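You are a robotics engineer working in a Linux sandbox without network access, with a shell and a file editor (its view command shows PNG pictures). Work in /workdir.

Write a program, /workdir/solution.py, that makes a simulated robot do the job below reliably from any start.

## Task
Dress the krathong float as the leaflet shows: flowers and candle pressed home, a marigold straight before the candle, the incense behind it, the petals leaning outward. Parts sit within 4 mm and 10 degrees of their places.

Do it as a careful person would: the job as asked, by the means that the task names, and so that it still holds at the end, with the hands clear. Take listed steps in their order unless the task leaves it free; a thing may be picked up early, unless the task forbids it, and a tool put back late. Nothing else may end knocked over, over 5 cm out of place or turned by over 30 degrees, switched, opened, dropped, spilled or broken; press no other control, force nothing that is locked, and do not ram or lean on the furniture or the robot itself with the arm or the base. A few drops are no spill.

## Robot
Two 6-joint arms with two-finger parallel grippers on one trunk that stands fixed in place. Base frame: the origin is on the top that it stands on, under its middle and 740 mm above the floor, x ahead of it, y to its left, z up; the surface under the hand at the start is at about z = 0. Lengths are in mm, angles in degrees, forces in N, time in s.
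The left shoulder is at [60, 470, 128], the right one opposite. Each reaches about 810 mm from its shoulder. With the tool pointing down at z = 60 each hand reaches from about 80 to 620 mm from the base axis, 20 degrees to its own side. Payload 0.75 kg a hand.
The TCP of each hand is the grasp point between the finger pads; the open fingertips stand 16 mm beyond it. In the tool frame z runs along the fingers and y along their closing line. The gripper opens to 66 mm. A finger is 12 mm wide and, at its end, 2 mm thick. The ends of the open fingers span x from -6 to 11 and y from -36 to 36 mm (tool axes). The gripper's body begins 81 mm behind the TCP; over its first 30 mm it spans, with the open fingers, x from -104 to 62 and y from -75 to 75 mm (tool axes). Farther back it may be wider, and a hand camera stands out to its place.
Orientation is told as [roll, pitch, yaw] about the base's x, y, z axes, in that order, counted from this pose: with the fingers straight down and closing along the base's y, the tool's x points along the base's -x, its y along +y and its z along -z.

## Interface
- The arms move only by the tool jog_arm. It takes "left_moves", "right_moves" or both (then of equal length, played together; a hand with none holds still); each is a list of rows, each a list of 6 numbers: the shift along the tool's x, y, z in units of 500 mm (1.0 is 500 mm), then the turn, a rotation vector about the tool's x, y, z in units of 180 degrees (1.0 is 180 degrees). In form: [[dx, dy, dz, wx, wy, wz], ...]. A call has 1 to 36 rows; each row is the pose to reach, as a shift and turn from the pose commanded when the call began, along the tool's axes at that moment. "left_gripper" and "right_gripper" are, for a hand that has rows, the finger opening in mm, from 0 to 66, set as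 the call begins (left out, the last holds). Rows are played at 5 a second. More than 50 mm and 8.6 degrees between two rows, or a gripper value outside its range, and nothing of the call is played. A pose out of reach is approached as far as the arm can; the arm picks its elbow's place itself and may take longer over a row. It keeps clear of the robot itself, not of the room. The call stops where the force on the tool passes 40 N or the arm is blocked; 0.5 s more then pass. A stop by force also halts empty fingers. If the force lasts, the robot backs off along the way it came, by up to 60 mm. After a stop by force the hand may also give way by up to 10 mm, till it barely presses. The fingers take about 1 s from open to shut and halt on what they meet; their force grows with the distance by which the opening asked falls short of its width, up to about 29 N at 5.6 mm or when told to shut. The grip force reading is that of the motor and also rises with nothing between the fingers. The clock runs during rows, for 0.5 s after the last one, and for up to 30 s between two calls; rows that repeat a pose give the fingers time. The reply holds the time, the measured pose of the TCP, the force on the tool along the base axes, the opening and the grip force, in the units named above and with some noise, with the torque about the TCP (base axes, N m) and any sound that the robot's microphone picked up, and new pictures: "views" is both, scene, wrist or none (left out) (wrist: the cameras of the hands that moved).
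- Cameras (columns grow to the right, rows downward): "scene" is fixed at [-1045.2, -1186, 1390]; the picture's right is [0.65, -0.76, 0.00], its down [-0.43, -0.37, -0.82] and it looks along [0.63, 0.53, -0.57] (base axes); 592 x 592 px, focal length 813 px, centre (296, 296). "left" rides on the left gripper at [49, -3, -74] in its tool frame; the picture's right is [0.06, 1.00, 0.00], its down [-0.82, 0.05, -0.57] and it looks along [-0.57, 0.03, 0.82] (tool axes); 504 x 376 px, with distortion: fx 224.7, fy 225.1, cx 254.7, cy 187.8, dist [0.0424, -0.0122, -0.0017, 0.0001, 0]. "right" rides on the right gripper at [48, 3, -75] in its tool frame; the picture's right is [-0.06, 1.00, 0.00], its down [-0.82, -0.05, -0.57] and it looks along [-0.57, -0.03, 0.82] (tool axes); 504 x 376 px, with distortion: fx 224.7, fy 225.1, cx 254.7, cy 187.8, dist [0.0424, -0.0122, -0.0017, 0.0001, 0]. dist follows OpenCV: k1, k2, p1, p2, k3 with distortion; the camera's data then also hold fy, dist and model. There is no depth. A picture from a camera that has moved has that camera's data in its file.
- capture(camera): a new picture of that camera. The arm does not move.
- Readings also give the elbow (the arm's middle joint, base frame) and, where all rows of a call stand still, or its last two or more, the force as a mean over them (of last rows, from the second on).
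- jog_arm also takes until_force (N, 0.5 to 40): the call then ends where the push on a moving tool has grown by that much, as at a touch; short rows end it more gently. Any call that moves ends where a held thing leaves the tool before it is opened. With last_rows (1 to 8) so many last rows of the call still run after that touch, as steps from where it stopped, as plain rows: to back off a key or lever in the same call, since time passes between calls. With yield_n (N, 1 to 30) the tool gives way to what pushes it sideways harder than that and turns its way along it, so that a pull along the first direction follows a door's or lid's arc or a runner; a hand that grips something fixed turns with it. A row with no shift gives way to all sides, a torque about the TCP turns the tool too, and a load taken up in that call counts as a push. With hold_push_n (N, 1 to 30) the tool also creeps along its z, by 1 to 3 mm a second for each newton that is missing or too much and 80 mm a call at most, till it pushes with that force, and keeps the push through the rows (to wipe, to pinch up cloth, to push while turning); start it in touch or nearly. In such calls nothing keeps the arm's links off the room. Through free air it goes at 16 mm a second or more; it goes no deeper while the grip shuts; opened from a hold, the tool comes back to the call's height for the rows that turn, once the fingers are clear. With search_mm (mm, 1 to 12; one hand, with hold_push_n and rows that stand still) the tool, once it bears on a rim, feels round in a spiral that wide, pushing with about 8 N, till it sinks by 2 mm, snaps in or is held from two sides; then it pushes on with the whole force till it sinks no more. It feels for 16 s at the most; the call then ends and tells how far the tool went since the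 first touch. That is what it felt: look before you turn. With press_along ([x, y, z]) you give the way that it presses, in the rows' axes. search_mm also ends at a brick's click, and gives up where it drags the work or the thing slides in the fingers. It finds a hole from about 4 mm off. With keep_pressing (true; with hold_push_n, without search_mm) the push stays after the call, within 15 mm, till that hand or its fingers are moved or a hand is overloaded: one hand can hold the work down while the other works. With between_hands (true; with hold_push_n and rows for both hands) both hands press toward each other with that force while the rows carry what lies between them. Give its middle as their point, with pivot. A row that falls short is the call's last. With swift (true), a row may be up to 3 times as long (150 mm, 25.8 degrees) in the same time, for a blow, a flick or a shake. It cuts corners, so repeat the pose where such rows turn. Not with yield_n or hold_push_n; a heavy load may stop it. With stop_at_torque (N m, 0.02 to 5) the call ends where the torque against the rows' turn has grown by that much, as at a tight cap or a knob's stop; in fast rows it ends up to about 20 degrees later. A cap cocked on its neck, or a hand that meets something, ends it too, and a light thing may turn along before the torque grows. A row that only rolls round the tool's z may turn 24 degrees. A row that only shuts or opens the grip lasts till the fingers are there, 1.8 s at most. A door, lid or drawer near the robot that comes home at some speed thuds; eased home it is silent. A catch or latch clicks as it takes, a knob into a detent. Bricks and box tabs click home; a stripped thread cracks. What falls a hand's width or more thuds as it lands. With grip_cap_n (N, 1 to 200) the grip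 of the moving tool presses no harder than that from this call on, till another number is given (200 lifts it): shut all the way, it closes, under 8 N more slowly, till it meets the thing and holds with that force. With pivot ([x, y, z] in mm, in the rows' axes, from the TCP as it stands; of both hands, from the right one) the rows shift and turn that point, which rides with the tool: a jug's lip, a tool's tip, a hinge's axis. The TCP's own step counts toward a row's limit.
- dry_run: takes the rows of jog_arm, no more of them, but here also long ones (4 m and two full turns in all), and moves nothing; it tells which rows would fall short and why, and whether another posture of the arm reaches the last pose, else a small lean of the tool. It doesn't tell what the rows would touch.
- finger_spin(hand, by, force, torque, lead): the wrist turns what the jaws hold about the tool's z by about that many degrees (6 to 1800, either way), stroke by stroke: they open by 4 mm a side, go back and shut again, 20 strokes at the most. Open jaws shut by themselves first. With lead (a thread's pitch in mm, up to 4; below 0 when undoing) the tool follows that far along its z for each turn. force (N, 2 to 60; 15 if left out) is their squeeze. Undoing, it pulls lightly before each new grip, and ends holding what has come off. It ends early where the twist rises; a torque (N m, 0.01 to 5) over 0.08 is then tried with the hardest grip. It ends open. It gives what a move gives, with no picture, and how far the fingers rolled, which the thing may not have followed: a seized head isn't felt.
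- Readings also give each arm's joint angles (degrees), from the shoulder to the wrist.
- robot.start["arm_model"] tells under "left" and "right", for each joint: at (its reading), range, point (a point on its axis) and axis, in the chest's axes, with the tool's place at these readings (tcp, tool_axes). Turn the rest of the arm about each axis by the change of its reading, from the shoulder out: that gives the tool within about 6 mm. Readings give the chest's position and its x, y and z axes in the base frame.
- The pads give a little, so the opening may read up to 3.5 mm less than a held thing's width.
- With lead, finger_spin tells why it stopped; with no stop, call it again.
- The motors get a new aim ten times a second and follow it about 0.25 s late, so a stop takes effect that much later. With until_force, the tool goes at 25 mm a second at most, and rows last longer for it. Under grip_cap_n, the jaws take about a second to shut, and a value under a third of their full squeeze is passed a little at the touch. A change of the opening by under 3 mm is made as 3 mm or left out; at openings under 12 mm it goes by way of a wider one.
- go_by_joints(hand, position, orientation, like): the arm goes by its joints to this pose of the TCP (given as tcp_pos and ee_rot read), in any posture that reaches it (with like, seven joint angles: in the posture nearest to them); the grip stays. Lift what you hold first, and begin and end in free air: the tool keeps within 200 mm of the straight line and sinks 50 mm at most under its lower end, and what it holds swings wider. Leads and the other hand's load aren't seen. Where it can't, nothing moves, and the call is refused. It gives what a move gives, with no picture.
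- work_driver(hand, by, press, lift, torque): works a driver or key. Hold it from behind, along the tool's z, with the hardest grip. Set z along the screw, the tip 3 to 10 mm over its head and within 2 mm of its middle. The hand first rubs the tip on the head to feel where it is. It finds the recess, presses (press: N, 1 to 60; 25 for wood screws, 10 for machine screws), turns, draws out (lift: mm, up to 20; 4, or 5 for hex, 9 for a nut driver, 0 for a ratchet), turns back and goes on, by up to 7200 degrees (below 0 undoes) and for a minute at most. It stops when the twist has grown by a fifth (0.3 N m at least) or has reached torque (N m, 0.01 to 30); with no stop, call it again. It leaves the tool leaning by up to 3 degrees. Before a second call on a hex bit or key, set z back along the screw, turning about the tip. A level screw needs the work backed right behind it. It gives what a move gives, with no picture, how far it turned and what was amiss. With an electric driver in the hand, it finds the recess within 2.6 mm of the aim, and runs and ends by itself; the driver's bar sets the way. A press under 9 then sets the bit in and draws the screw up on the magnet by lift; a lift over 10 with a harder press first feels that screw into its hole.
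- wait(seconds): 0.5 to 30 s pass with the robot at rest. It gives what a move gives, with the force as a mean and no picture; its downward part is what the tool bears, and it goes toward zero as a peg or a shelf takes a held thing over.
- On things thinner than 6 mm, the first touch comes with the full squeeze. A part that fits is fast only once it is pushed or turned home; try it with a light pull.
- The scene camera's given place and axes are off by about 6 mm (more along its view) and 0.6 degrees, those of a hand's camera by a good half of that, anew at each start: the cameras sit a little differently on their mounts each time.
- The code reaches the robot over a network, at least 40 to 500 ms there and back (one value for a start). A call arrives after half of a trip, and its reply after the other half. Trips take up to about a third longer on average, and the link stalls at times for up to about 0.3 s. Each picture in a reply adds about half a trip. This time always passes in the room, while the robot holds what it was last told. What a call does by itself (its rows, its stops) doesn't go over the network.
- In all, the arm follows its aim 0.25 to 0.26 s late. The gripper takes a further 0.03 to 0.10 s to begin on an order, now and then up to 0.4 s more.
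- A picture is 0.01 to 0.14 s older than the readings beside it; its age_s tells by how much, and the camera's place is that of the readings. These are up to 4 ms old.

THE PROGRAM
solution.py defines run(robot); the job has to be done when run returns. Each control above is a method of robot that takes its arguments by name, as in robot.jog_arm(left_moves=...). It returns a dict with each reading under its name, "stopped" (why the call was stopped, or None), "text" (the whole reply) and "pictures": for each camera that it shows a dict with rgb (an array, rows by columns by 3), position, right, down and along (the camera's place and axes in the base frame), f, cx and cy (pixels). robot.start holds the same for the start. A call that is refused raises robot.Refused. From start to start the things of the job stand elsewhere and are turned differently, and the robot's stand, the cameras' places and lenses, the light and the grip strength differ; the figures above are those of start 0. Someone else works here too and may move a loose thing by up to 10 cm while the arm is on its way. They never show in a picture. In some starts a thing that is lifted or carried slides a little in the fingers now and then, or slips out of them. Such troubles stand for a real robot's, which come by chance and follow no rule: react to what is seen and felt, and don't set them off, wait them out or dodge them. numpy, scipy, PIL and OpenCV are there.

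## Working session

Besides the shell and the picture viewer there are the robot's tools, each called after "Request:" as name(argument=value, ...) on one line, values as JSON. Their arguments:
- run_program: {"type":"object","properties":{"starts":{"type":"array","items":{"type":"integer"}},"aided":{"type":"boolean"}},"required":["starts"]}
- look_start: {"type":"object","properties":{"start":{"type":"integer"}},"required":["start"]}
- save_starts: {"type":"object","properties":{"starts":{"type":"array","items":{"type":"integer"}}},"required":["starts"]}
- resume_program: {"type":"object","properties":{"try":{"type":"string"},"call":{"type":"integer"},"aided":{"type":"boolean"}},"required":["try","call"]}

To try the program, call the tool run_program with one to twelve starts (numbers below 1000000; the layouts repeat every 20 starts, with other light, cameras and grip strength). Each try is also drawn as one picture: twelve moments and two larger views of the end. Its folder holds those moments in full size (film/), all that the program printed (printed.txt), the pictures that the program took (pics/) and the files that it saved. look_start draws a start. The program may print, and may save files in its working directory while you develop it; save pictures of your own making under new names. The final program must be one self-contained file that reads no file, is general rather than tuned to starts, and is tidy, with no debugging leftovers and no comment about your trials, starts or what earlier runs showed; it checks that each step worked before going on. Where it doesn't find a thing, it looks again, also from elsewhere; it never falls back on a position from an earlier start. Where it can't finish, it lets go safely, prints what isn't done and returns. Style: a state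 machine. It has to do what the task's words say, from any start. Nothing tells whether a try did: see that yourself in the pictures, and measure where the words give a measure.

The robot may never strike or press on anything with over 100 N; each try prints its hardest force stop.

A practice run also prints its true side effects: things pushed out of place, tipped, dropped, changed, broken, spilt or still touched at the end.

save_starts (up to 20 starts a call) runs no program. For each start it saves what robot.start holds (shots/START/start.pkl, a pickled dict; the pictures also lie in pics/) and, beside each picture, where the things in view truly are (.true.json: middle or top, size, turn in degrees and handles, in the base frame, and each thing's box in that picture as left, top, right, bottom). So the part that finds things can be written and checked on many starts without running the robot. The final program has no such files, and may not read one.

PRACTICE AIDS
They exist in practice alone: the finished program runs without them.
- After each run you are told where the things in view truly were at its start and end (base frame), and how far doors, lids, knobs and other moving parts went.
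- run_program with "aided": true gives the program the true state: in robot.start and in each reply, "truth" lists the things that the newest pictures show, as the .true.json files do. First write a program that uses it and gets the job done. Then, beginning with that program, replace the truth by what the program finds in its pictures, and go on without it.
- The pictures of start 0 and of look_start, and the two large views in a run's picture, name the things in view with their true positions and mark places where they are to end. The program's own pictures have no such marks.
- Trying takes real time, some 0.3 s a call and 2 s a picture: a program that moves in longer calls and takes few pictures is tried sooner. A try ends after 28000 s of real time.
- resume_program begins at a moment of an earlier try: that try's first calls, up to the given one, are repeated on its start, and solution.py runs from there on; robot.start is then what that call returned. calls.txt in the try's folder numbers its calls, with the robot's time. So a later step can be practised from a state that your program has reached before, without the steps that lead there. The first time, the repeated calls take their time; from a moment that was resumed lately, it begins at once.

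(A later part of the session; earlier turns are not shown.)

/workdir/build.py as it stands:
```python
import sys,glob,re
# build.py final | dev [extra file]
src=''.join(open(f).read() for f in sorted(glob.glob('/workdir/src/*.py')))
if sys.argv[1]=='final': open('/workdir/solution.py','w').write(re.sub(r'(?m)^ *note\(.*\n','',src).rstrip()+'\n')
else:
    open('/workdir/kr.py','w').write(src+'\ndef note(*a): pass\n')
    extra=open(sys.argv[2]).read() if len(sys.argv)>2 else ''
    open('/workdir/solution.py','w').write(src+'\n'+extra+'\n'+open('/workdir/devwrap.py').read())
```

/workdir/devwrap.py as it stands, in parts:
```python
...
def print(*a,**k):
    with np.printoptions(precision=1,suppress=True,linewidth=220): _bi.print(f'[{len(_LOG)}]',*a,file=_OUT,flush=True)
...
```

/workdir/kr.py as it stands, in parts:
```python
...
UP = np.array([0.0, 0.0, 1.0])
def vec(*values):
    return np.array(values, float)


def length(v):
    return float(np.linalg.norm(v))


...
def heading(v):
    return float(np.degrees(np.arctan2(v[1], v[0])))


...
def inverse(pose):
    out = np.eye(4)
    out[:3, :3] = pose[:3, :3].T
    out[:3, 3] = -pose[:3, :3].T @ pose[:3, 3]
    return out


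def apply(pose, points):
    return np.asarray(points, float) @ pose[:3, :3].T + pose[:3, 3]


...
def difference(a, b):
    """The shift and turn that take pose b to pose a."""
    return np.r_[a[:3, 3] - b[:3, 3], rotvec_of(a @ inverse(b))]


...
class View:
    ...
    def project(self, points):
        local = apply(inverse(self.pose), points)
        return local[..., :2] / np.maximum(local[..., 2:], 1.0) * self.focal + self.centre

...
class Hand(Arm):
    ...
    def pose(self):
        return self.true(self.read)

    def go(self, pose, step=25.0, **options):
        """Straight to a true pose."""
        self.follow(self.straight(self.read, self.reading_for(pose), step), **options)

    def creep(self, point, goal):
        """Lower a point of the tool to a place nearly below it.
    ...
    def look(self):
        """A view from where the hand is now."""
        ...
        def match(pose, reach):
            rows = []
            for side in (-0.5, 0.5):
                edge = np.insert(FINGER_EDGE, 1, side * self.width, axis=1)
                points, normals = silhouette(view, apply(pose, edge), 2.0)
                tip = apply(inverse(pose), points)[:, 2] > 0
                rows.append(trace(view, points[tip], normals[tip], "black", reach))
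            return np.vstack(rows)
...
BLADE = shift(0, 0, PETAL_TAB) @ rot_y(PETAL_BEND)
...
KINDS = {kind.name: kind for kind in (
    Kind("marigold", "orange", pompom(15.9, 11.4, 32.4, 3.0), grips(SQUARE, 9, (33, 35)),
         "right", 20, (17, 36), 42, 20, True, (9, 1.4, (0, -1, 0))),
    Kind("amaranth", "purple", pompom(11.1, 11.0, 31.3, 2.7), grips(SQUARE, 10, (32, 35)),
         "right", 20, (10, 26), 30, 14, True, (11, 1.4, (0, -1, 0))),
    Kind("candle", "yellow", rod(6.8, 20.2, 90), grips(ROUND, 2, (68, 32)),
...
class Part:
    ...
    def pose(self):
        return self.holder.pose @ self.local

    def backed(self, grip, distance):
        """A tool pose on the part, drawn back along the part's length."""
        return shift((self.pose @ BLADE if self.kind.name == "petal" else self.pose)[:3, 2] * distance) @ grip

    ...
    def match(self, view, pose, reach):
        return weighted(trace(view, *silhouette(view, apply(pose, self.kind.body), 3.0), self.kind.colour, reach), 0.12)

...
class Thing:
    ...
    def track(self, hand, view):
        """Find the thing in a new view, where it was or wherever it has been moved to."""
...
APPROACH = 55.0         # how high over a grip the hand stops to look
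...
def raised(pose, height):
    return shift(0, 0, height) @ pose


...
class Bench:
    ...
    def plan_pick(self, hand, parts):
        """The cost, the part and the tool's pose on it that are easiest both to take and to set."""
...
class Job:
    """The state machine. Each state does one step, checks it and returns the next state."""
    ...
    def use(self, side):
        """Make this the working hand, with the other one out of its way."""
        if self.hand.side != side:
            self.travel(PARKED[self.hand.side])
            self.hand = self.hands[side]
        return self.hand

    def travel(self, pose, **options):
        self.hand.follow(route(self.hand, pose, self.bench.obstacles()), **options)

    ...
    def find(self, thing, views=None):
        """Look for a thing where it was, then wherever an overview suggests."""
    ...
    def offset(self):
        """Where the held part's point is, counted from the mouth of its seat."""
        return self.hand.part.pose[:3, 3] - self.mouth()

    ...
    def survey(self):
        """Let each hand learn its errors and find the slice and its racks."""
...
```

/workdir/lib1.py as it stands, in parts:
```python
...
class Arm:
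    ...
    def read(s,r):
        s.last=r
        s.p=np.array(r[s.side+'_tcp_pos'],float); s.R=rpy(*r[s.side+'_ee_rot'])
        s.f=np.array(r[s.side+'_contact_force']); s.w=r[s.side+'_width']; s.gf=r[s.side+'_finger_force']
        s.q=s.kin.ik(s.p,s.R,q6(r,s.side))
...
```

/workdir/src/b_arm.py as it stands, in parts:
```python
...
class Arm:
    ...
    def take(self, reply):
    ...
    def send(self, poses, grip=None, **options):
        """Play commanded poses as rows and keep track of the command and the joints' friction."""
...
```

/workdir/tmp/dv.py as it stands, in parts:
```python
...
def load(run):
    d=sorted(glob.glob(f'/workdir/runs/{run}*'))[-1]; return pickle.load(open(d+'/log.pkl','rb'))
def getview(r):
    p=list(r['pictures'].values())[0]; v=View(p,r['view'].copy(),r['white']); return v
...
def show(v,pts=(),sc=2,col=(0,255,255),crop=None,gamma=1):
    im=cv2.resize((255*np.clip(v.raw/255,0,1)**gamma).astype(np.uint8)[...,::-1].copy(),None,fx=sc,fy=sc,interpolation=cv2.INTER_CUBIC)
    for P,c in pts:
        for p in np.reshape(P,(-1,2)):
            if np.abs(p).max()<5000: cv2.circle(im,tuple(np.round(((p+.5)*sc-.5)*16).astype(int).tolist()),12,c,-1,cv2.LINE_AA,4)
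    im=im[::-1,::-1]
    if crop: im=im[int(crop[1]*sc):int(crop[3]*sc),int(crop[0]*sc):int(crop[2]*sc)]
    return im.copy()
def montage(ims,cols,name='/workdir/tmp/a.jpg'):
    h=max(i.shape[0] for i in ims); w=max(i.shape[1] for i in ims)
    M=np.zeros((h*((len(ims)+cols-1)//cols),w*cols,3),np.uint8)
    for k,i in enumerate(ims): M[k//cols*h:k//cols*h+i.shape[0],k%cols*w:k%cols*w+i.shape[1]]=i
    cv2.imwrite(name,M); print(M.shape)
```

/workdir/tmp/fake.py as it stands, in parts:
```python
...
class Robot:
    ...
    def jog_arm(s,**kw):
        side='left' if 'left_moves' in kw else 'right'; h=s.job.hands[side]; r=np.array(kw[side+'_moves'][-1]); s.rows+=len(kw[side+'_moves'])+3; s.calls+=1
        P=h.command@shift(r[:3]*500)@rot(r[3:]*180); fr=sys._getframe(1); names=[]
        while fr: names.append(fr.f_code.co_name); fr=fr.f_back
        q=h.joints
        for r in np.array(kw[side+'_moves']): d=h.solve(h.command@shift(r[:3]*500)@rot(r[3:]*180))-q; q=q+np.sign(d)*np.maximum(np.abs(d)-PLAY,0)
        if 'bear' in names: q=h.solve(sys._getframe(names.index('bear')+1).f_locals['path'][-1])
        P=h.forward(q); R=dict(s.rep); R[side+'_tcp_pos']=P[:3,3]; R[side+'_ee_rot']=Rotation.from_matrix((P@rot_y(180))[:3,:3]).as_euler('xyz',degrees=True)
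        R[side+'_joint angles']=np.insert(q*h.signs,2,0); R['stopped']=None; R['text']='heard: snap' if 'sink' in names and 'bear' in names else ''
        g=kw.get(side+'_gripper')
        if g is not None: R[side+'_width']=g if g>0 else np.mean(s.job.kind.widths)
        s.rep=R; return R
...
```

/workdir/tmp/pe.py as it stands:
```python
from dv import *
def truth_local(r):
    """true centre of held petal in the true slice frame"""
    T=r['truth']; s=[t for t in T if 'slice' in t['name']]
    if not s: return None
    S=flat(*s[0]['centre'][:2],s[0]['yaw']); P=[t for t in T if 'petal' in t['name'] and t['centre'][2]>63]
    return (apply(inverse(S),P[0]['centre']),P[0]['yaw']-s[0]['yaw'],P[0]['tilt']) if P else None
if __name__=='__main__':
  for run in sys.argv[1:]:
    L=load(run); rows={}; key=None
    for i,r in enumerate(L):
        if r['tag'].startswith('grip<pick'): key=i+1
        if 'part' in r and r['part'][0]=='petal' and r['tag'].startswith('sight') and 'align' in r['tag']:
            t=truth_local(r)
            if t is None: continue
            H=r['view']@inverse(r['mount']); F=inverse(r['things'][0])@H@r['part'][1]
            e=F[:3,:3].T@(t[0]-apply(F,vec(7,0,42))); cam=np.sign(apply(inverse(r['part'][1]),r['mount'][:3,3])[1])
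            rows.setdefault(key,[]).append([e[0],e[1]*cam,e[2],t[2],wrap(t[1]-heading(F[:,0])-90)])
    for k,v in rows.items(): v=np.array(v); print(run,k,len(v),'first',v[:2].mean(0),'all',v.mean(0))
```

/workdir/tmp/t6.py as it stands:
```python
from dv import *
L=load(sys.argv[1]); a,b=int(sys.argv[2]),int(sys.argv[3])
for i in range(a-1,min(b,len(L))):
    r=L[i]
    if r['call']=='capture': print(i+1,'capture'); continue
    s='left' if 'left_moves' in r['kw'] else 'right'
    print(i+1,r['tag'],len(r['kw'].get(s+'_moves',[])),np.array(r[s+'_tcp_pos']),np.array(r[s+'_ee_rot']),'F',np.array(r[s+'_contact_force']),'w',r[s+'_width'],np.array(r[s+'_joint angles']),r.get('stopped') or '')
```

View /workdir/tmp/a.jpg

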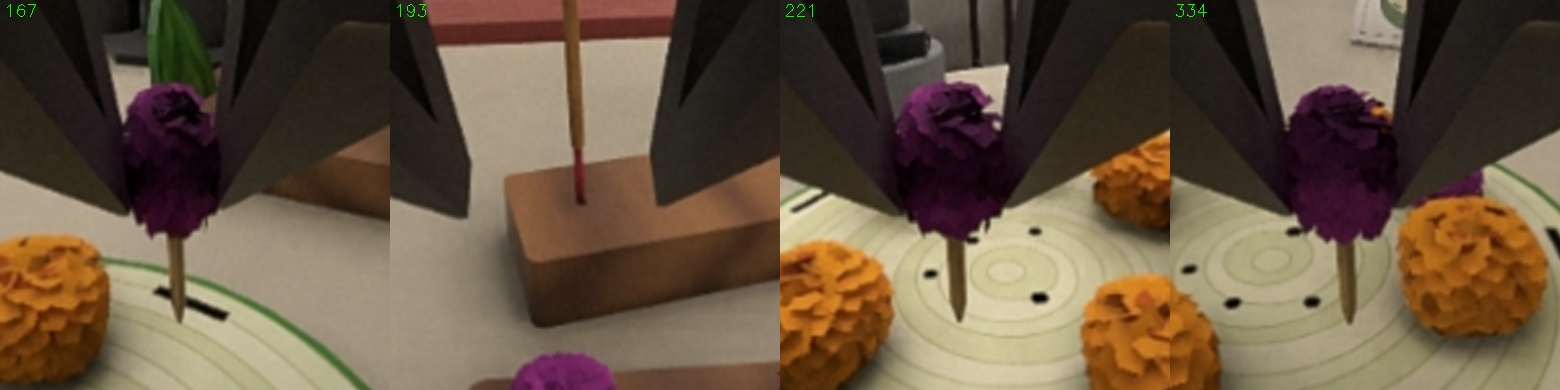

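```bash
cd /workdir/tmp && cat ../runs/015_start2/printed.txt | head -5; python - <<'E'
from dv import *
for run in ('015_start2','018_start2','021_start6','021_start5','021_start1','021_start3'):
    L=load(run); cur=None; out=[]
    for i,r in enumerate(L):
        if 'right_moves' not in r['kw']: continue
        g=r['kw'].get('right_gripper')
        if g==0 and 10<r['right_width']<20 and len(out)<4 and i>100 and r['kw'].get('grip_cap_n',20)>0 and not cur: cur=[]; t0=r['clock']
        elif g and cur is not None:
            c=np.array(cur); out.append(f"{r['clock']-t0:.0f}s w{c[:,0].min()} f{c[:,1].max()} Fz{c[:,2].max()}"); cur=None
        if cur is not None: cur.append([r['right_width'],r['right_finger_force'],r['right_contact_force'][2]])
    print(run,out)
L=load('021_start6'); print([(r['right_width'],r['right_finger_force']) for r in L[217:323] if 'right_moves' in r['kw']][::4])
E
python t6.py 021_start6 440 452 | cut -c1-100; grep -E "station" ../runs/021_start6/notes.txt
```

```text
topped in row 1 (left hand): the force on the tool passed its limit at 45 N (the readings are from after the stop); the commanded pose is now the measured one


015_start2 ['22s w13.9 f21.0 Fz14.2', '26s w11.9 f23.5 Fz10.6', '25s w13.3 f22.6 Fz16.5', '18s w11.3 f25.2 Fz13.9']
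018_start2 ['25s w15.4 f15.5 Fz9.0', '18s w16.2 f14.6 Fz8.7', '24s w16.2 f15.6 Fz13.7', '19s w14.8 f18.1 Fz9.9']
021_start6 ['25s w13.4 f15.2 Fz9.1', '21s w14.1 f17.3 Fz8.0', '102s w15.7 f15.5 Fz10.5', '26s w15.7 f15.7 Fz9.6']
021_start5 ['21s w15.9 f15.6 Fz13.8', '24s w15.9 f15.4 Fz7.9', '23s w15.9 f15.7 Fz10.4', '47s w14.4 f15.7 Fz8.7']
021_start1 ['19s w15.4 f14.4 Fz9.4', '41s w16.3 f15.0 Fz9.2', '20s w16.3 f15.0 Fz10.3', '22s w16.0 f15.7 Fz11.9']
021_start3 ['29s w14.0 f16.6 Fz5.6', '16s w14.6 f17.4 Fz12.9', '21s w16.0 f15.9 Fz14.8', '21s w14.8 f15.0 Fz6.5']
[(15.7, 12.1), (15.7, 12.4), (15.7, 11.4), (15.7, 11.9), (15.7, 11.8), (15.7, 12.0), (15.7, 12.4), (16.0, 12.4), (15.7, 12.0), (15.7, 12.0), (15.7, 12.2), (15.7, 11.7), (15.7, 11.9), (15.7, 12.4), (15.7, 11.7), (15.7, 11.6), (15.7, 11.3), (15.7, 11.7), (21.1, 15.0)]
440 capture
441 travel<use<choose 24 [ 237.7 -425.1  260.8] [-3.2  0.  15.7] F [3.4 1.4 2.5] w 14.7 [ 17.6 -32.8
442 travel<look_at<find 16 [200.8  75.5 215.4] [  4.6 -11.7 -74.6] F [ 0.5 -1.5  3.1] w 65.9 [72.3  
443 capture
444 travel<draw_slice 17 [267.8  68.8  99.9] [   4.1  -16.1 -141.5] F [ 0.1 -1.9  2.6] w 12.2 [ 55.7
445 capture
446 go<draw_slice 7 [263.6  69.2  52.9] [   3.6  -15.9 -140.9] F [ 1.9 -0.2  9.8] w 12.2 [ 56.3  21.
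447 bear<draw_slice 2 [261.9  69.   52.7] [   4.1  -13.7 -143.1] F [-1.6 -6.2 23.9] w 11.5 [ 57.4  2
448 bear<draw_slice 11 [303.9 167.8  52.4] [   3.    -8.2 -144.6] F [  0.4 -14.2  29.2] w 12.2 [  46
449 bear<relax<draw_slice 2 [302.7 167.8  53. ] [   2.8   -8.6 -144.3] F [-0.6  1.2 -0.2] w 12.2 [  
450 go<draw_slice 2 [303.3 168.1  95.4] [   3.2   -8.5 -143.8] F [ 0.6  0.9 -3. ] w 12.2 [  46.6    
451 travel<look_at<find 18 [212.1 147.9 221.2] [  3.2 -12.3 -69.7] F [ 3.1 -5.2  2.8] w 12.2 [ 66.1 
452 capture
[42] station [245.  10.   0.] cost 0.0
[49] station [245.  10.   0.] cost 0.01
[443] station [230.  85.   0.] cost 0.29
```

```bash
cd /workdir/tmp && cat > sl.py <<'E'
from dv import *
for run in sys.argv[1:]:
    L=load(run); last=None
    for i,r in enumerate(L):
        s=[t for t in r.get('truth',[]) if 'slice' in t['name']]
        if s and 'things' in r:
            p=np.r_[s[0]['centre'][:2],s[0]['yaw']]
            if last is None or length(p-last)>6:
                nx=[x for x in L[i+1:] if 'things' in x][:1]; S=nx[0]['things'][0] if nx else None
                print(run[-7:],i+1,r['tag'][:22],list(r['pictures']),p,'est',None if S is None else np.r_[S[:2,3],heading(S[:,0])]); last=p
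E
python sl.py 021_start6 021_start1 021_start3; python t6.py 021_start6 42 60 | cut -c1-90 | grep -v capt
```

```text
_start6 3 look_at<overview<calib ['left'] [344.  40. 107.] est None
_start6 58 look_at<find<draw_slic ['right'] [223.   5. 106.] est [215.6  13.2 106.9]
_start6 452 look_at<find<draw_slic ['left'] [264. 108. 102.] est [251.7 104.2 101.6]
_start1 3 look_at<overview<calib ['left'] [243.  61. 148.] est None
_start1 65 look_at<find<draw_slic ['right'] [264.   5. 148.] est [259.3   7.1 149. ]
_start1 384 look_at<find<draw_slic ['left'] [234. 118. 146.] est [232.1 118.3 146.5]
_start3 3 look_at<overview<calib ['left'] [201.  23. 131.] est None
_start3 363 look_at<find<draw_slic ['left'] [228.  89. 115.] est [231.1  91.  115.9]
43 travel<draw_slice 20 [274.5  17.3  88.8] [-5.7 -1.4 20.6] F [0.6 1.6 2.3] w 11.8 [68.1 
45 bear<relax<recover 2 [274.1  14.5  85. ] [-6.9 -0.6 20.5] F [ -4.  -10.8  -1.8] w 11.8 
46 grip<recover 2 [274.1  15.1  84.8] [-6.9 -0.7 20.5] F [-4.6 -9.4 -1.2] w 41.9 [68.1 42.
47 go<recover 5 [274.1  13.6 120.4] [-8.4  0.2 19.8] F [ -4.7 -12.   -2.8] w 41.9 [68.2 44
48 travel<look_at<find 13 [312.2 -21.3 213.6] [-4.7 -8.5 63.8] F [ 5.4 10.6  3.2] w 41.9 [
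50 travel<draw_slice 19 [276.1  19.3  99.8] [  0.    4.6 140.2] F [1.4 1.  2.5] w 11.8 [ 6
52 go<draw_slice 7 [272.5  16.9  50.4] [ -0.3   4.1 140.2] F [ 1.7  4.2 11.4] w 12.2 [ 67.
53 bear<draw_slice 2 [272.6  16.2  50.5] [ -0.4   2.5 139.3] F [ 2.5  5.1 26.4] w 12.2 [ 6
54 bear<draw_slice 14 [153.3 -18.2  50.2] [  2.4  -1.9 138.5] F [ 8.8  9.8 24.2] w 12.8 [ 
55 bear<relax<draw_slice 2 [152.9 -17.5  49.9] [  1.5  -2.3 138.2] F [1.1 5.5 5.5] w 11.8 
56 go<draw_slice 2 [153.  -21.1  90.2] [  2.   -2.1 137.8] F [ 0.  -0.2 -2.6] w 11.8 [ 77.
57 travel<look_at<find 17 [231.1 -65.4 216.2] [-4.7 -8.8 70.9] F [2.1 5.3 1. ] w 11.8 [69.
59 travel<pick 24 [ 303.3 -151.7  100.3] [   2.8  -33.4 -176.8] F [0.6 1.5 2.3] w 41.9 [  
```

```bash
cd /workdir && cat > tmp/exp_crush.py <<'E'
def run(robot):
    j=Job(robot); j.surveyed=['left']; j.use('left'); j.survey(); h=j.hand
    x=[t for t in robot.start['truth'] if 'slice' in t['name']][0]['centre'][1]
    name='amaranth' if x<100 else 'marigold'; caps=(15,19,23,28) if x<100 else (21,24,27,200)
    for part,cap in zip([p for p in j.bench.parts if p.kind.name==name],caps):
        c,part,grip=j.bench.plan_pick(h,[part]); j.travel(part.backed(part.pose@grip,APPROACH),grip=part.kind.opening); part.holder.track(h,h.look())
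        goal=part.pose@grip; h.go(raised(goal,10),10); h.creep(np.zeros(3),goal[:3,3]); h.grip(0,grip_cap_n=cap); r=robot.wait(seconds=3)
        print('CAP',name,cap,h.width,r['right_width'],r['right_finger_force']); h.grip(part.kind.opening); h.go(raised(h.pose,50))
E
python build.py dev tmp/exp_crush.py
```

```text
(no output)
```

Request:
run_program(starts=[6,5], aided=true)

```text
start 6: the program ran to its end; ended at 114 s after 59 calls; force stops 0; side effects: krathong flower broken; krathong flower broken; picture: runs/022_start6/film.png
truly, at the start (base frame, mm): banana trunk slice middle [344.0, 40.0, 18.0], turned 107.0 degrees; folded leaf petal middle [152.0, 329.0, 50.0], turned -93.0 degrees; folded leaf petal middle [147.0, 239.0, 50.0], turned -93.0 degrees; folded leaf petal middle [210.0, 326.0, 50.0], turned -93.0 degrees; folded leaf petal middle [205.0, 236.0, 50.0], turned -93.0 degrees; folded leaf petal middle [267.0, 323.0, 50.0], turned -93.0 degrees; folded leaf petal middle [263.0, 233.0, 50.0], turned -93.0 degrees; folded leaf petal middle [325.0, 319.0, 50.0], turned -93.0 degrees; folded leaf petal middle [321.0, 230.0, 50.0], turned -93.0 degrees; incense stick middle [243.0, -327.0, 74.0], turned -78.0 degrees; incense stick middle [292.0, -317.0, 74.0], turned -78.0 degrees; incense stick middle [341.0, -306.0, 74.0], turned -78.0 degrees; marigold flower middle [183.0, -152.0, 28.0], turned -89.0 degrees; globe amaranth flower middle [184.0, -207.0, 27.0], turned -89.0 degrees; marigold flower middle [238.0, -151.0, 28.0], turned -89.0 degrees; globe amaranth flower middle [239.0, -206.0, 27.0], turned -89.0 degrees
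truly, at the end (base frame, mm): banana trunk slice middle [344.0, 40.0, 18.0], turned 107.0 degrees; folded leaf petal middle [147.0, 239.0, 50.0], turned -93.0 degrees; folded leaf petal middle [205.0, 236.0, 50.0], turned -93.0 degrees; folded leaf petal middle [267.0, 323.0, 50.0], turned -93.0 degrees; folded leaf petal middle [263.0, 233.0, 50.0], turned -93.0 degrees; folded leaf petal middle [325.0, 319.0, 50.0], turned -93.0 degrees; folded leaf petal middle [321.0, 230.0, 50.0], turned -93.0 degrees; incense stick middle [243.0, -327.0, 74.0], turned -78.0 degrees; incense stick middle [292.0, -317.0, 74.0], turned -78.0 degrees; incense stick middle [341.0, -306.0, 74.0], turned -78.0 degrees; marigold flower middle [183.0, -152.0, 28.0], turned -89.0 degrees; globe amaranth flower middle [184.0, -207.0, 27.0], turned -89.0 degrees; marigold flower middle [238.0, -151.0, 28.0], turned -89.0 degrees; globe amaranth flower middle [239.0, -206.0, 27.0], turned -89.0 degrees; marigold flower middle [293.0, -150.0, 28.0], turned -89.0 degrees; globe amaranth flower middle [294.0, -204.0, 27.0], turned -89.0 degrees
[55] creep [ 1.8  0.  -0.8] left over [-1.1 -1.4  1.4]
[57] CAP amaranth 28 9.0 8.3 26.0

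start 5: the program ran to its end; ended at 119 s after 57 calls; force stops 0; side effects: krathong flower broken; picture: runs/022_start5/film.png
truly, at the start (base frame, mm): banana trunk slice middle [375.0, 156.0, 18.0], turned 167.0 degrees; folded leaf petal middle [217.0, 412.0, 50.0], turned -82.0 degrees; folded leaf petal middle [230.0, 323.0, 50.0], turned -82.0 degrees; folded leaf petal middle [274.0, 420.0, 50.0], turned -82.0 degrees; folded leaf petal middle [287.0, 331.0, 50.0], turned -82.0 degrees; folded leaf petal middle [331.0, 429.0, 50.0], turned -82.0 degrees; folded leaf petal middle [345.0, 340.0, 50.0], turned -82.0 degrees; folded leaf petal middle [389.0, 437.0, 50.0], turned -82.0 degrees; folded leaf petal middle [402.0, 348.0, 50.0], turned -82.0 degrees; incense stick middle [314.0, -248.0, 74.0], turned -85.0 degrees; incense stick middle [364.0, -244.0, 74.0], turned -85.0 degrees; incense stick middle [414.0, -240.0, 74.0], turned -85.0 degrees; marigold flower middle [283.0, -42.0, 28.0], turned -94.0 degrees; globe amaranth flower middle [279.0, -97.0, 27.0], turned -94.0 degrees; marigold flower middle [338.0, -45.0, 28.0], turned -94.0 degrees; globe amaranth flower middle [334.0, -100.0, 27.0], turned -94.0 degrees
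truly, at the end (base frame, mm): banana trunk slice middle [375.0, 156.0, 18.0], turned 167.0 degrees; folded leaf petal middle [217.0, 412.0, 50.0], turned -82.0 degrees; folded leaf petal middle [230.0, 323.0, 50.0], turned -82.0 degrees; folded leaf petal middle [274.0, 420.0, 50.0], turned -82.0 degrees; folded leaf petal middle [287.0, 331.0, 50.0], turned -82.0 degrees; folded leaf petal middle [331.0, 429.0, 50.0], turned -82.0 degrees; folded leaf petal middle [345.0, 340.0, 50.0], turned -82.0 degrees; folded leaf petal middle [389.0, 437.0, 50.0], turned -82.0 degrees; folded leaf petal middle [402.0, 348.0, 50.0], turned -82.0 degrees; incense stick middle [364.0, -244.0, 74.0], turned -85.0 degrees; incense stick middle [414.0, -240.0, 74.0], turned -85.0 degrees; marigold flower middle [283.0, -41.0, 28.0], turned -94.0 degrees; globe amaranth flower middle [279.0, -97.0, 27.0], turned -94.0 degrees; marigold flower middle [338.0, -45.0, 28.0], turned -94.0 degrees; marigold flower middle [392.0, -48.0, 28.0], turned -94.0 degrees; marigold flower middle [448.0, -53.0, 28.0], turned -94.0 degrees
[53] creep [ 1.2 -0.3 -0.5] left over [-0.6  0.4  0.8]
[55] CAP marigold 200 20.0 19.6 33.4
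```

```bash
cd /workdir && grep -h CAP runs/022*/notes.txt
```

```text
[30] CAP marigold 21 23.7 22.9 18.7
[39] CAP marigold 24 22.6 22.6 20.2
[47] CAP marigold 27 22.6 22.2 25.3
[55] CAP marigold 200 20.0 19.6 33.4
[30] CAP amaranth 15 13.8 12.8 13.5
[39] CAP amaranth 19 15.0 14.4 17.7
[48] CAP amaranth 23 14.4 14.4 18.9
[57] CAP amaranth 28 9.0 8.3 26.0
```

```bash
cd /workdir
cat > tmp/exp_search.py <<'E'
OFF=[(2.5,0),(0,2.5),(-2,-2),(0,-3),(2,2),(-3,0)]; N=[0]
def enter(self):
    hand,point=self.hand,self.hand.part.local[:3,3]; o=OFF[N[0]%6]; N[0]+=1; S=self.slice.pose@self.seat.pose
    hand.creep(point,apply(S,vec(*o,0.5))); a=S[:3,:3].T@self.offset(); r0=hand.read; c0=hand.command
    r=self.robot.jog_arm(**{hand.side+'_moves':[[0]*6]*2},hold_push_n=5,search_mm=4,press_along=(hand.read[:3,:3].T@-UP).tolist()); hand.take(r)
    print('SEARCH',self.kind.name,a,'->',S[:3,:3].T@self.offset(),'turn',difference(hand.read,r0)[3:],'F',hand.force,r['stopped'],'|',' '.join(l for l in r['text'].split('\n') if not re.match(r'(left|right|chest)',l))[:330])
    hand.command=hand.read.copy(); hand.load=np.zeros(6); hand.look(); hand.snapped|='snap' in r['text']
    hand.send([hand.command]*2); print('   HOLD',difference(hand.read,hand.command),hand.force)
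    return self.sink if self.offset()[2]<-2.2 else self.back_off
import re
Job.enter=enter
def choose(self):
    n=sum(s.filled for s in self.slice.seats)
    if n>=9 or N[0]>12: return None
    self.kind=KINDS[['petal']*5+['amaranth']*2+['incense']*2 and (['petal']*5+['amaranth']*2+['incense']*2)[n]]
    if self.hand.side!=self.kind.side: self.use(self.kind.side); self.find(self.slice)
    return self.pick
Job.choose=choose
E
sed -i "s/KINDS\[\['petal'\]\*5+\['amaranth'\]\*2+\['incense'\]\*2 and (\(.*\))\[n\]\]/KINDS[(['amaranth']*2+['incense']*2+['petal']*5)[n]]/" tmp/exp_search.py; grep KINDS tmp/exp_search.py; python build.py dev tmp/exp_search.py
```

```text
    self.kind=KINDS[(['amaranth']*2+['incense']*2+['petal']*5)[n]]
```

Request:
run_program(starts=[14], aided=true)

```text
start 14: the program ran to its end; ended at 373 s after 213 calls; force stops 7, the hardest at 44 N; side effects: krathong flower is still touched; picture: runs/023_start14/film.png
truly, at the start (base frame, mm): banana trunk slice middle [255.0, 78.0, 18.0], turned 104.0 degrees; folded leaf petal middle [205.0, 431.0, 50.0], turned -106.0 degrees; folded leaf petal middle [180.0, 344.0, 50.0], turned -106.0 degrees; folded leaf petal middle [261.0, 414.0, 50.0], turned -106.0 degrees; folded leaf petal middle [236.0, 328.0, 50.0], turned -106.0 degrees; folded leaf petal middle [317.0, 398.0, 50.0], turned -106.0 degrees; folded leaf petal middle [292.0, 312.0, 50.0], turned -106.0 degrees; folded leaf petal middle [372.0, 382.0, 50.0], turned -106.0 degrees; folded leaf petal middle [347.0, 296.0, 50.0], turned -106.0 degrees; incense stick middle [275.0, -270.0, 74.0], turned -99.0 degrees; incense stick middle [324.0, -277.0, 74.0], turned -99.0 degrees; incense stick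 middle [374.0, -285.0, 74.0], turned -99.0 degrees; marigold flower middle [264.0, -72.0, 28.0], turned -95.0 degrees; globe amaranth flower middle [260.0, -127.0, 27.0], turned -95.0 degrees; marigold flower middle [319.0, -77.0, 28.0], turned -95.0 degrees; globe amaranth flower middle [315.0, -132.0, 27.0], turned -95.0 degrees
truly, at the end (base frame, mm): banana trunk slice middle [273.0, 109.0, 18.0], turned 108.0 degrees; folded leaf petal middle [205.0, 431.0, 50.0], turned -106.0 degrees; folded leaf petal middle [180.0, 344.0, 50.0], turned -106.0 degrees; folded leaf petal middle [261.0, 414.0, 50.0], turned -106.0 degrees; folded leaf petal middle [236.0, 328.0, 50.0], turned -106.0 degrees; folded leaf petal middle [317.0, 398.0, 50.0], turned -106.0 degrees; folded leaf petal middle [292.0, 312.0, 50.0], turned -106.0 degrees; folded leaf petal middle [372.0, 382.0, 50.0], turned -106.0 degrees; folded leaf petal middle [347.0, 296.0, 50.0], turned -106.0 degrees; incense stick middle [275.0, -270.0, 74.0], turned -99.0 degrees; incense stick middle [324.0, -277.0, 74.0], turned -99.0 degrees; incense stick middle [374.0, -285.0, 74.0], turned -99.0 degrees; marigold flower middle [264.0, -72.0, 28.0], turned -95.0 degrees; globe amaranth flower middle [233.0, -421.0, 265.0], turned 148.0 degrees; marigold flower middle [319.0, -77.0, 28.0], turned -95.0 degrees; globe amaranth flower middle [315.0, -132.0, 27.0], turned -95.0 degrees
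[213] Not done: 3 x incense not set in the slice.
[213] Not done: 8 x petal not set in the slice.
```

```bash
cd /workdir && grep -hE "SEARCH|HOLD|TROUBLE|Error" runs/023*/notes.txt | cut -c1-400
```

```text
[57] SEARCH amaranth [ 4.  -0.6  3.2] -> [12.9  2.6 -4.6] turn [ 1.9 -0.4 -0.5] F [1.4 3.6 5.6] None | clock: 102.3 the right tool went since the first touch: [0.6, 5.5, -4.7]
[59]    HOLD [0. 0. 0. 0. 0. 0.] [1.8 3.  6.1]
[69] TROUBLE the right arm stopped: stopped in row 2 (right hand): the force on the tool passed its limit at 41 N (the readings are from after the stop); the commanded pose is now the measured one
[82] SEARCH amaranth [0.3 1.6 2. ] -> [  9.3   2.4 -20.9] turn [ 1.1 -0.5 -0.8] F [-3.5 -9.7  5.6] None | clock: 147.7 the right tool went since the first touch: [2.0, 3.8, -4.9] stops so far: 1, the hardest at 41 N
[84]    HOLD [ 0.   0.1 -0.1  0.  -0.1  0. ] [-1.7 -9.7  5.9]
[92] TROUBLE the right arm stopped: stopped in row 2 (right hand): the force on the tool passed its limit at 44 N (the readings are from after the stop); the commanded pose is now the measured one
[105] SEARCH amaranth [-1.5 -1.7  1.4] -> [  2.7  -4.5 -20.1] turn [ 1.7 -1.  -0.8] F [1.2 1.6 5.2] None | clock: 188.9 the right tool went since the first touch: [1.7, -0.9, -0.1] stops so far: 2, the hardest at 44 N
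[107]    HOLD [-0.1 -0.2  0.  -0.1  0.  -0. ] [1.  0.4 5.9]
[116] TROUBLE the right arm stopped: stopped in row 2 (right hand): the force on the tool passed its limit at 40 N (the readings are from after the stop); the commanded pose is now the measured one
[129] SEARCH amaranth [ 0.5 -3.3  0.5] -> [  3.8  -3.8 -20.7] turn [ 1.2 -0.7  0.5] F [-0.8 -2.9  4.9] None | clock: 231.4 the right tool went since the first touch: [0.5, -1.6, -0.1] stops so far: 3, the hardest at 44 N
[131]    HOLD [-0.1 -0.3 -0.1 -0.1  0.  -0. ] [-1.1 -3.5  4.6]
[140] TROUBLE the right arm stopped: stopped in row 2 (right hand): the force on the tool passed its limit at 40 N (the readings are from after the stop); the commanded pose is now the measured one
[153] SEARCH amaranth [ 2.1  0.7 -3.1] -> [  6.5  -0.1 -20.6] turn [ 1.9 -0.6 -0.9] F [1.4 5.2 6.5] None | clock: 273.8 the right tool went since the first touch: [1.2, -0.4, 0.0] stops so far: 4, the hardest at 44 N
[155]    HOLD [ 0.  -0.1 -0.1  0.   0.   0. ] [2.2 4.3 5.8]
[165] TROUBLE the right arm stopped: stopped in row 1 (right hand): the force on the tool passed its limit at 40 N (the readings are from after the stop); the commanded pose is now the measured one
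[178] SEARCH amaranth [-3.2  0.  -2.9] -> [  1.9  -1.3 -20.9] turn [ 2.2 -0.8 -0.7] F [2.9 6.4 6.3] None | clock: 316.5 the right tool went since the first touch: [1.2, -0.5, 0.0] stops so far: 5, the hardest at 44 N
[180]    HOLD [ 0.  -0.3  0.  -0.1 -0.  -0. ] [2.5 5.1 6.4]
[189] TROUBLE the right arm stopped: stopped in row 2 (right hand): the force on the tool passed its limit at 40 N (the readings are from after the stop); the commanded pose is now the measured one
[202] SEARCH amaranth [ 2.8  0.3 -0.8] -> [  4.1  -1.2 -21. ] turn [ 1.  -0.5 -0.3] F [-1.1 -4.9  7.1] None | clock: 358.6 the right tool went since the first touch: [0.7, -1.4, 0.0] stops so far: 6, the hardest at 44 N
[204]    HOLD [ 0.   0.1 -0.1  0.   0.   0. ] [-4.5 -9.5  6.7]
[212] TROUBLE the right arm stopped: stopped in row 2 (right hand): the force on the tool passed its limit at 42 N (the readings are from after the stop); the commanded pose is now the measured one
```

```bash
cd /workdir && sed -i "s/(\['amaranth'\]\*2+\['incense'\]\*2+\['petal'\]\*5)\[n\]/'petal'/; s/n>=9 or N\[0\]>12/n>=6 or N[0]>8/" tmp/exp_search.py && python - <<'E'
s=open('/workdir/tmp/exp_search.py').read()
s=s.replace("""    hand.send([hand.command]*2); print('   HOLD',difference(hand.read,hand.command),hand.force)
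""","""    up=inverse(hand.read)@raised(hand.read,-3); r=self.robot.jog_arm(**{hand.side+'_moves':[list(up[:3,3]/500)+[0]*3]},until_force=0.5); hand.take(r); hand.command=hand.read.copy(); print('   HOLD',r['stopped'],S[:3,:3].T@self.offset(),hand.force)
""")
open('/workdir/tmp/exp_search.py','w').write(s)
E
python build.py dev tmp/exp_search.py
```

```text
(no output)
```

Request:
run_program(starts=[15], aided=true)

```text
start 15: the program ran to its end; ended at 411 s after 190 calls; force stops 0; side effects: none; picture: runs/024_start15/film.png
truly, at the start (base frame, mm): banana trunk slice middle [216.0, 136.0, 18.0], turned 109.0 degrees; folded leaf petal middle [194.0, 407.0, 50.0], turned -84.0 degrees; folded leaf petal middle [204.0, 318.0, 50.0], turned -84.0 degrees; folded leaf petal middle [252.0, 414.0, 50.0], turned -84.0 degrees; folded leaf petal middle [261.0, 324.0, 50.0], turned -84.0 degrees; folded leaf petal middle [309.0, 420.0, 50.0], turned -84.0 degrees; folded leaf petal middle [319.0, 330.0, 50.0], turned -84.0 degrees; folded leaf petal middle [367.0, 426.0, 50.0], turned -84.0 degrees; folded leaf petal middle [377.0, 337.0, 50.0], turned -84.0 degrees; incense stick middle [225.0, -247.0, 74.0], turned -73.0 degrees; incense stick middle [273.0, -232.0, 74.0], turned -73.0 degrees; incense stick middle [321.0, -217.0, 74.0], turned -73.0 degrees; marigold flower middle [182.0, -50.0, 28.0], turned -83.0 degrees; globe amaranth flower middle [189.0, -104.0, 27.0], turned -83.0 degrees; marigold flower middle [237.0, -43.0, 28.0], turned -83.0 degrees; globe amaranth flower middle [243.0, -98.0, 27.0], turned -83.0 degrees
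truly, at the end (base frame, mm): banana trunk slice middle [212.0, 139.0, 18.0], turned 108.0 degrees; folded leaf petal middle [193.0, 408.0, 50.0], turned -84.0 degrees; folded leaf petal middle [73.0, 122.0, 3.0], turned -128.0 degrees; folded leaf petal middle [152.0, 69.0, 68.0], turned -44.0 degrees; folded leaf petal middle [278.0, 195.0, 60.0], turned 130.0 degrees; folded leaf petal middle [298.0, 132.0, 60.0], turned 85.0 degrees; folded leaf petal middle [268.0, 73.0, 60.0], turned 40.0 degrees; incense stick middle [225.0, -247.0, 74.0], turned -73.0 degrees; incense stick middle [273.0, -232.0, 74.0], turned -73.0 degrees; incense stick middle [321.0, -217.0, 74.0], turned -73.0 degrees; marigold flower middle [182.0, -50.0, 28.0], turned -83.0 degrees; globe amaranth flower middle [189.0, -104.0, 27.0], turned -83.0 degrees; globe amaranth flower middle [243.0, -98.0, 27.0], turned -83.0 degrees; marigold flower middle [291.0, -36.0, 28.0], turned -83.0 degrees; globe amaranth flower middle [298.0, -91.0, 27.0], turned -83.0 degrees; marigold flower middle [346.0, -30.0, 28.0], turned -83.0 degrees
[190] Not done: 3 x incense not set in the slice.
[190] Not done: 2 x petal not set in the slice.
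```

```bash
cd /workdir && grep -hE "SEARCH|HOLD|TROUBLE|Error" runs/024*/notes.txt | sed 's/clock.*tool went//' | cut -c1-200
```

```text
[60] SEARCH petal [ 0.2  0.4 -0.6] -> [ -0.8  -0.5 -22.7] turn [-0.   0.4 -0.6] F [-7.1  5.8  6.5] None |  since the first touch: [-1.8, 1.4, -4.7]
[62]    HOLD stopped in row 1 (left hand): the force on the tool changed by as much as was asked; the commanded pose now lies on the row's line, as far along as the tool got [ -0.4  -0.3 -22.8] [ 1.6 
[86] SEARCH petal [0.9 2.6 2.1] -> [-0.1  9.2 -4.5] turn [ 0.2  0.4 -1. ] F [-6.2  9.4  7.6] None |  since the first touch: [6.9, 1.1, -3.8]
[88]    HOLD stopped in row 1 (left hand): the force on the tool changed by as much as was asked; the commanded pose now lies on the row's line, as far along as the tool got [-1.6  9.5 -4.3] [0.2 1.8 
[111] SEARCH petal [-2.2 -2.5  1.5] -> [  2.7  -6.8 -16.3] turn [ 0.3  1.6 -0.8] F [-2.3  1.6 -0.8] stopped in row 2 (left hand): it sank and bears again, or is held from two sides; the commanded pose
[113]    HOLD stopped in row 1 (left hand): the force on the tool changed by as much as was asked; the commanded pose now lies on the row's line, as far along as the tool got [  2.7  -6.8 -16.2] [-1.2
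[135] SEARCH petal [-0.5 -2.7 -0.8] -> [-0.6  0.6 -5.3] turn [-0.8  0.3 -0.6] F [-1.4  0.8  8.8] None |  since the first touch: [3.1, -1.2, -4.0]
[137]    HOLD stopped in row 1 (left hand): the force on the tool changed by as much as was asked; the commanded pose now lies on the row's line, as far along as the tool got [-0.6  1.6 -5.6] [ 0.   0
[159] SEARCH petal [0.7 1.7 0.9] -> [ -5.5   4.8 -20.3] turn [-0.4 -0.3  0.5] F [ 5.1 -6.3  6.2] None |  since the first touch: [-8.5, -0.4, -3.3]
[161]    HOLD stopped in row 1 (left hand): the force on the tool changed by as much as was asked; the commanded pose now lies on the row's line, as far along as the tool got [ -5.4   5.1 -20.4] [-0.5
[181] SEARCH petal [-3.5 -0.2  1.8] -> [-9.6  4.  -3.6] turn [ 0.1  0.1 -0.2] F [-0.6  6.7  4.8] None |  since the first touch: [5.9, -2.6, -2.4]
[183]    HOLD stopped in row 1 (left hand): the force on the tool changed by as much as was asked; the commanded pose now lies on the row's line, as far along as the tool got [-9.5  3.3 -3.5] [-0.5  4
```

```bash
cd /workdir/tmp; cat > pz.py <<'E'
from dv import *
ims=[]
for run,idx in (('021_start1',(0,1,2,4)),('021_start3',(0,3,4)),('021_start5',(0,1,5)),('021_start6',(0,3,6))):
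    L=load(run); K=[i for i,r in enumerate(L) if r['tag'].startswith('grip<pick') and 'left_moves' in r['kw']]
    for k in idx:
        n=next(i for i in range(K[k],len(L)) if 'part' in L[i]); r=L[n]; v=getview(r); F=v.pose@inverse(r['mount'])@r['part'][1]
        P=[(v.project(apply(F@BLADE,[[2.5,0,61.5],[-2.5,0,61.5]]+[[x,y*w,z] for x in(-2.5,2.5) for y in (-1,1) for z,w in ((13,26),(-4,22))])),(255,0,0)),(v.project(apply(F,[[0,10,0],[0,-10,0]])),(0,0,255))]
        im=show(v,P,4,crop=(235,135,267,315),gamma=.75); cv2.putText(im,f'{run[-1]}:{n+1}',(2,14),0,.5,(0,255,255),1); ims.append(im)
montage(ims,13)
E
python pz.py
```

```text
(720, 1664, 3)
```

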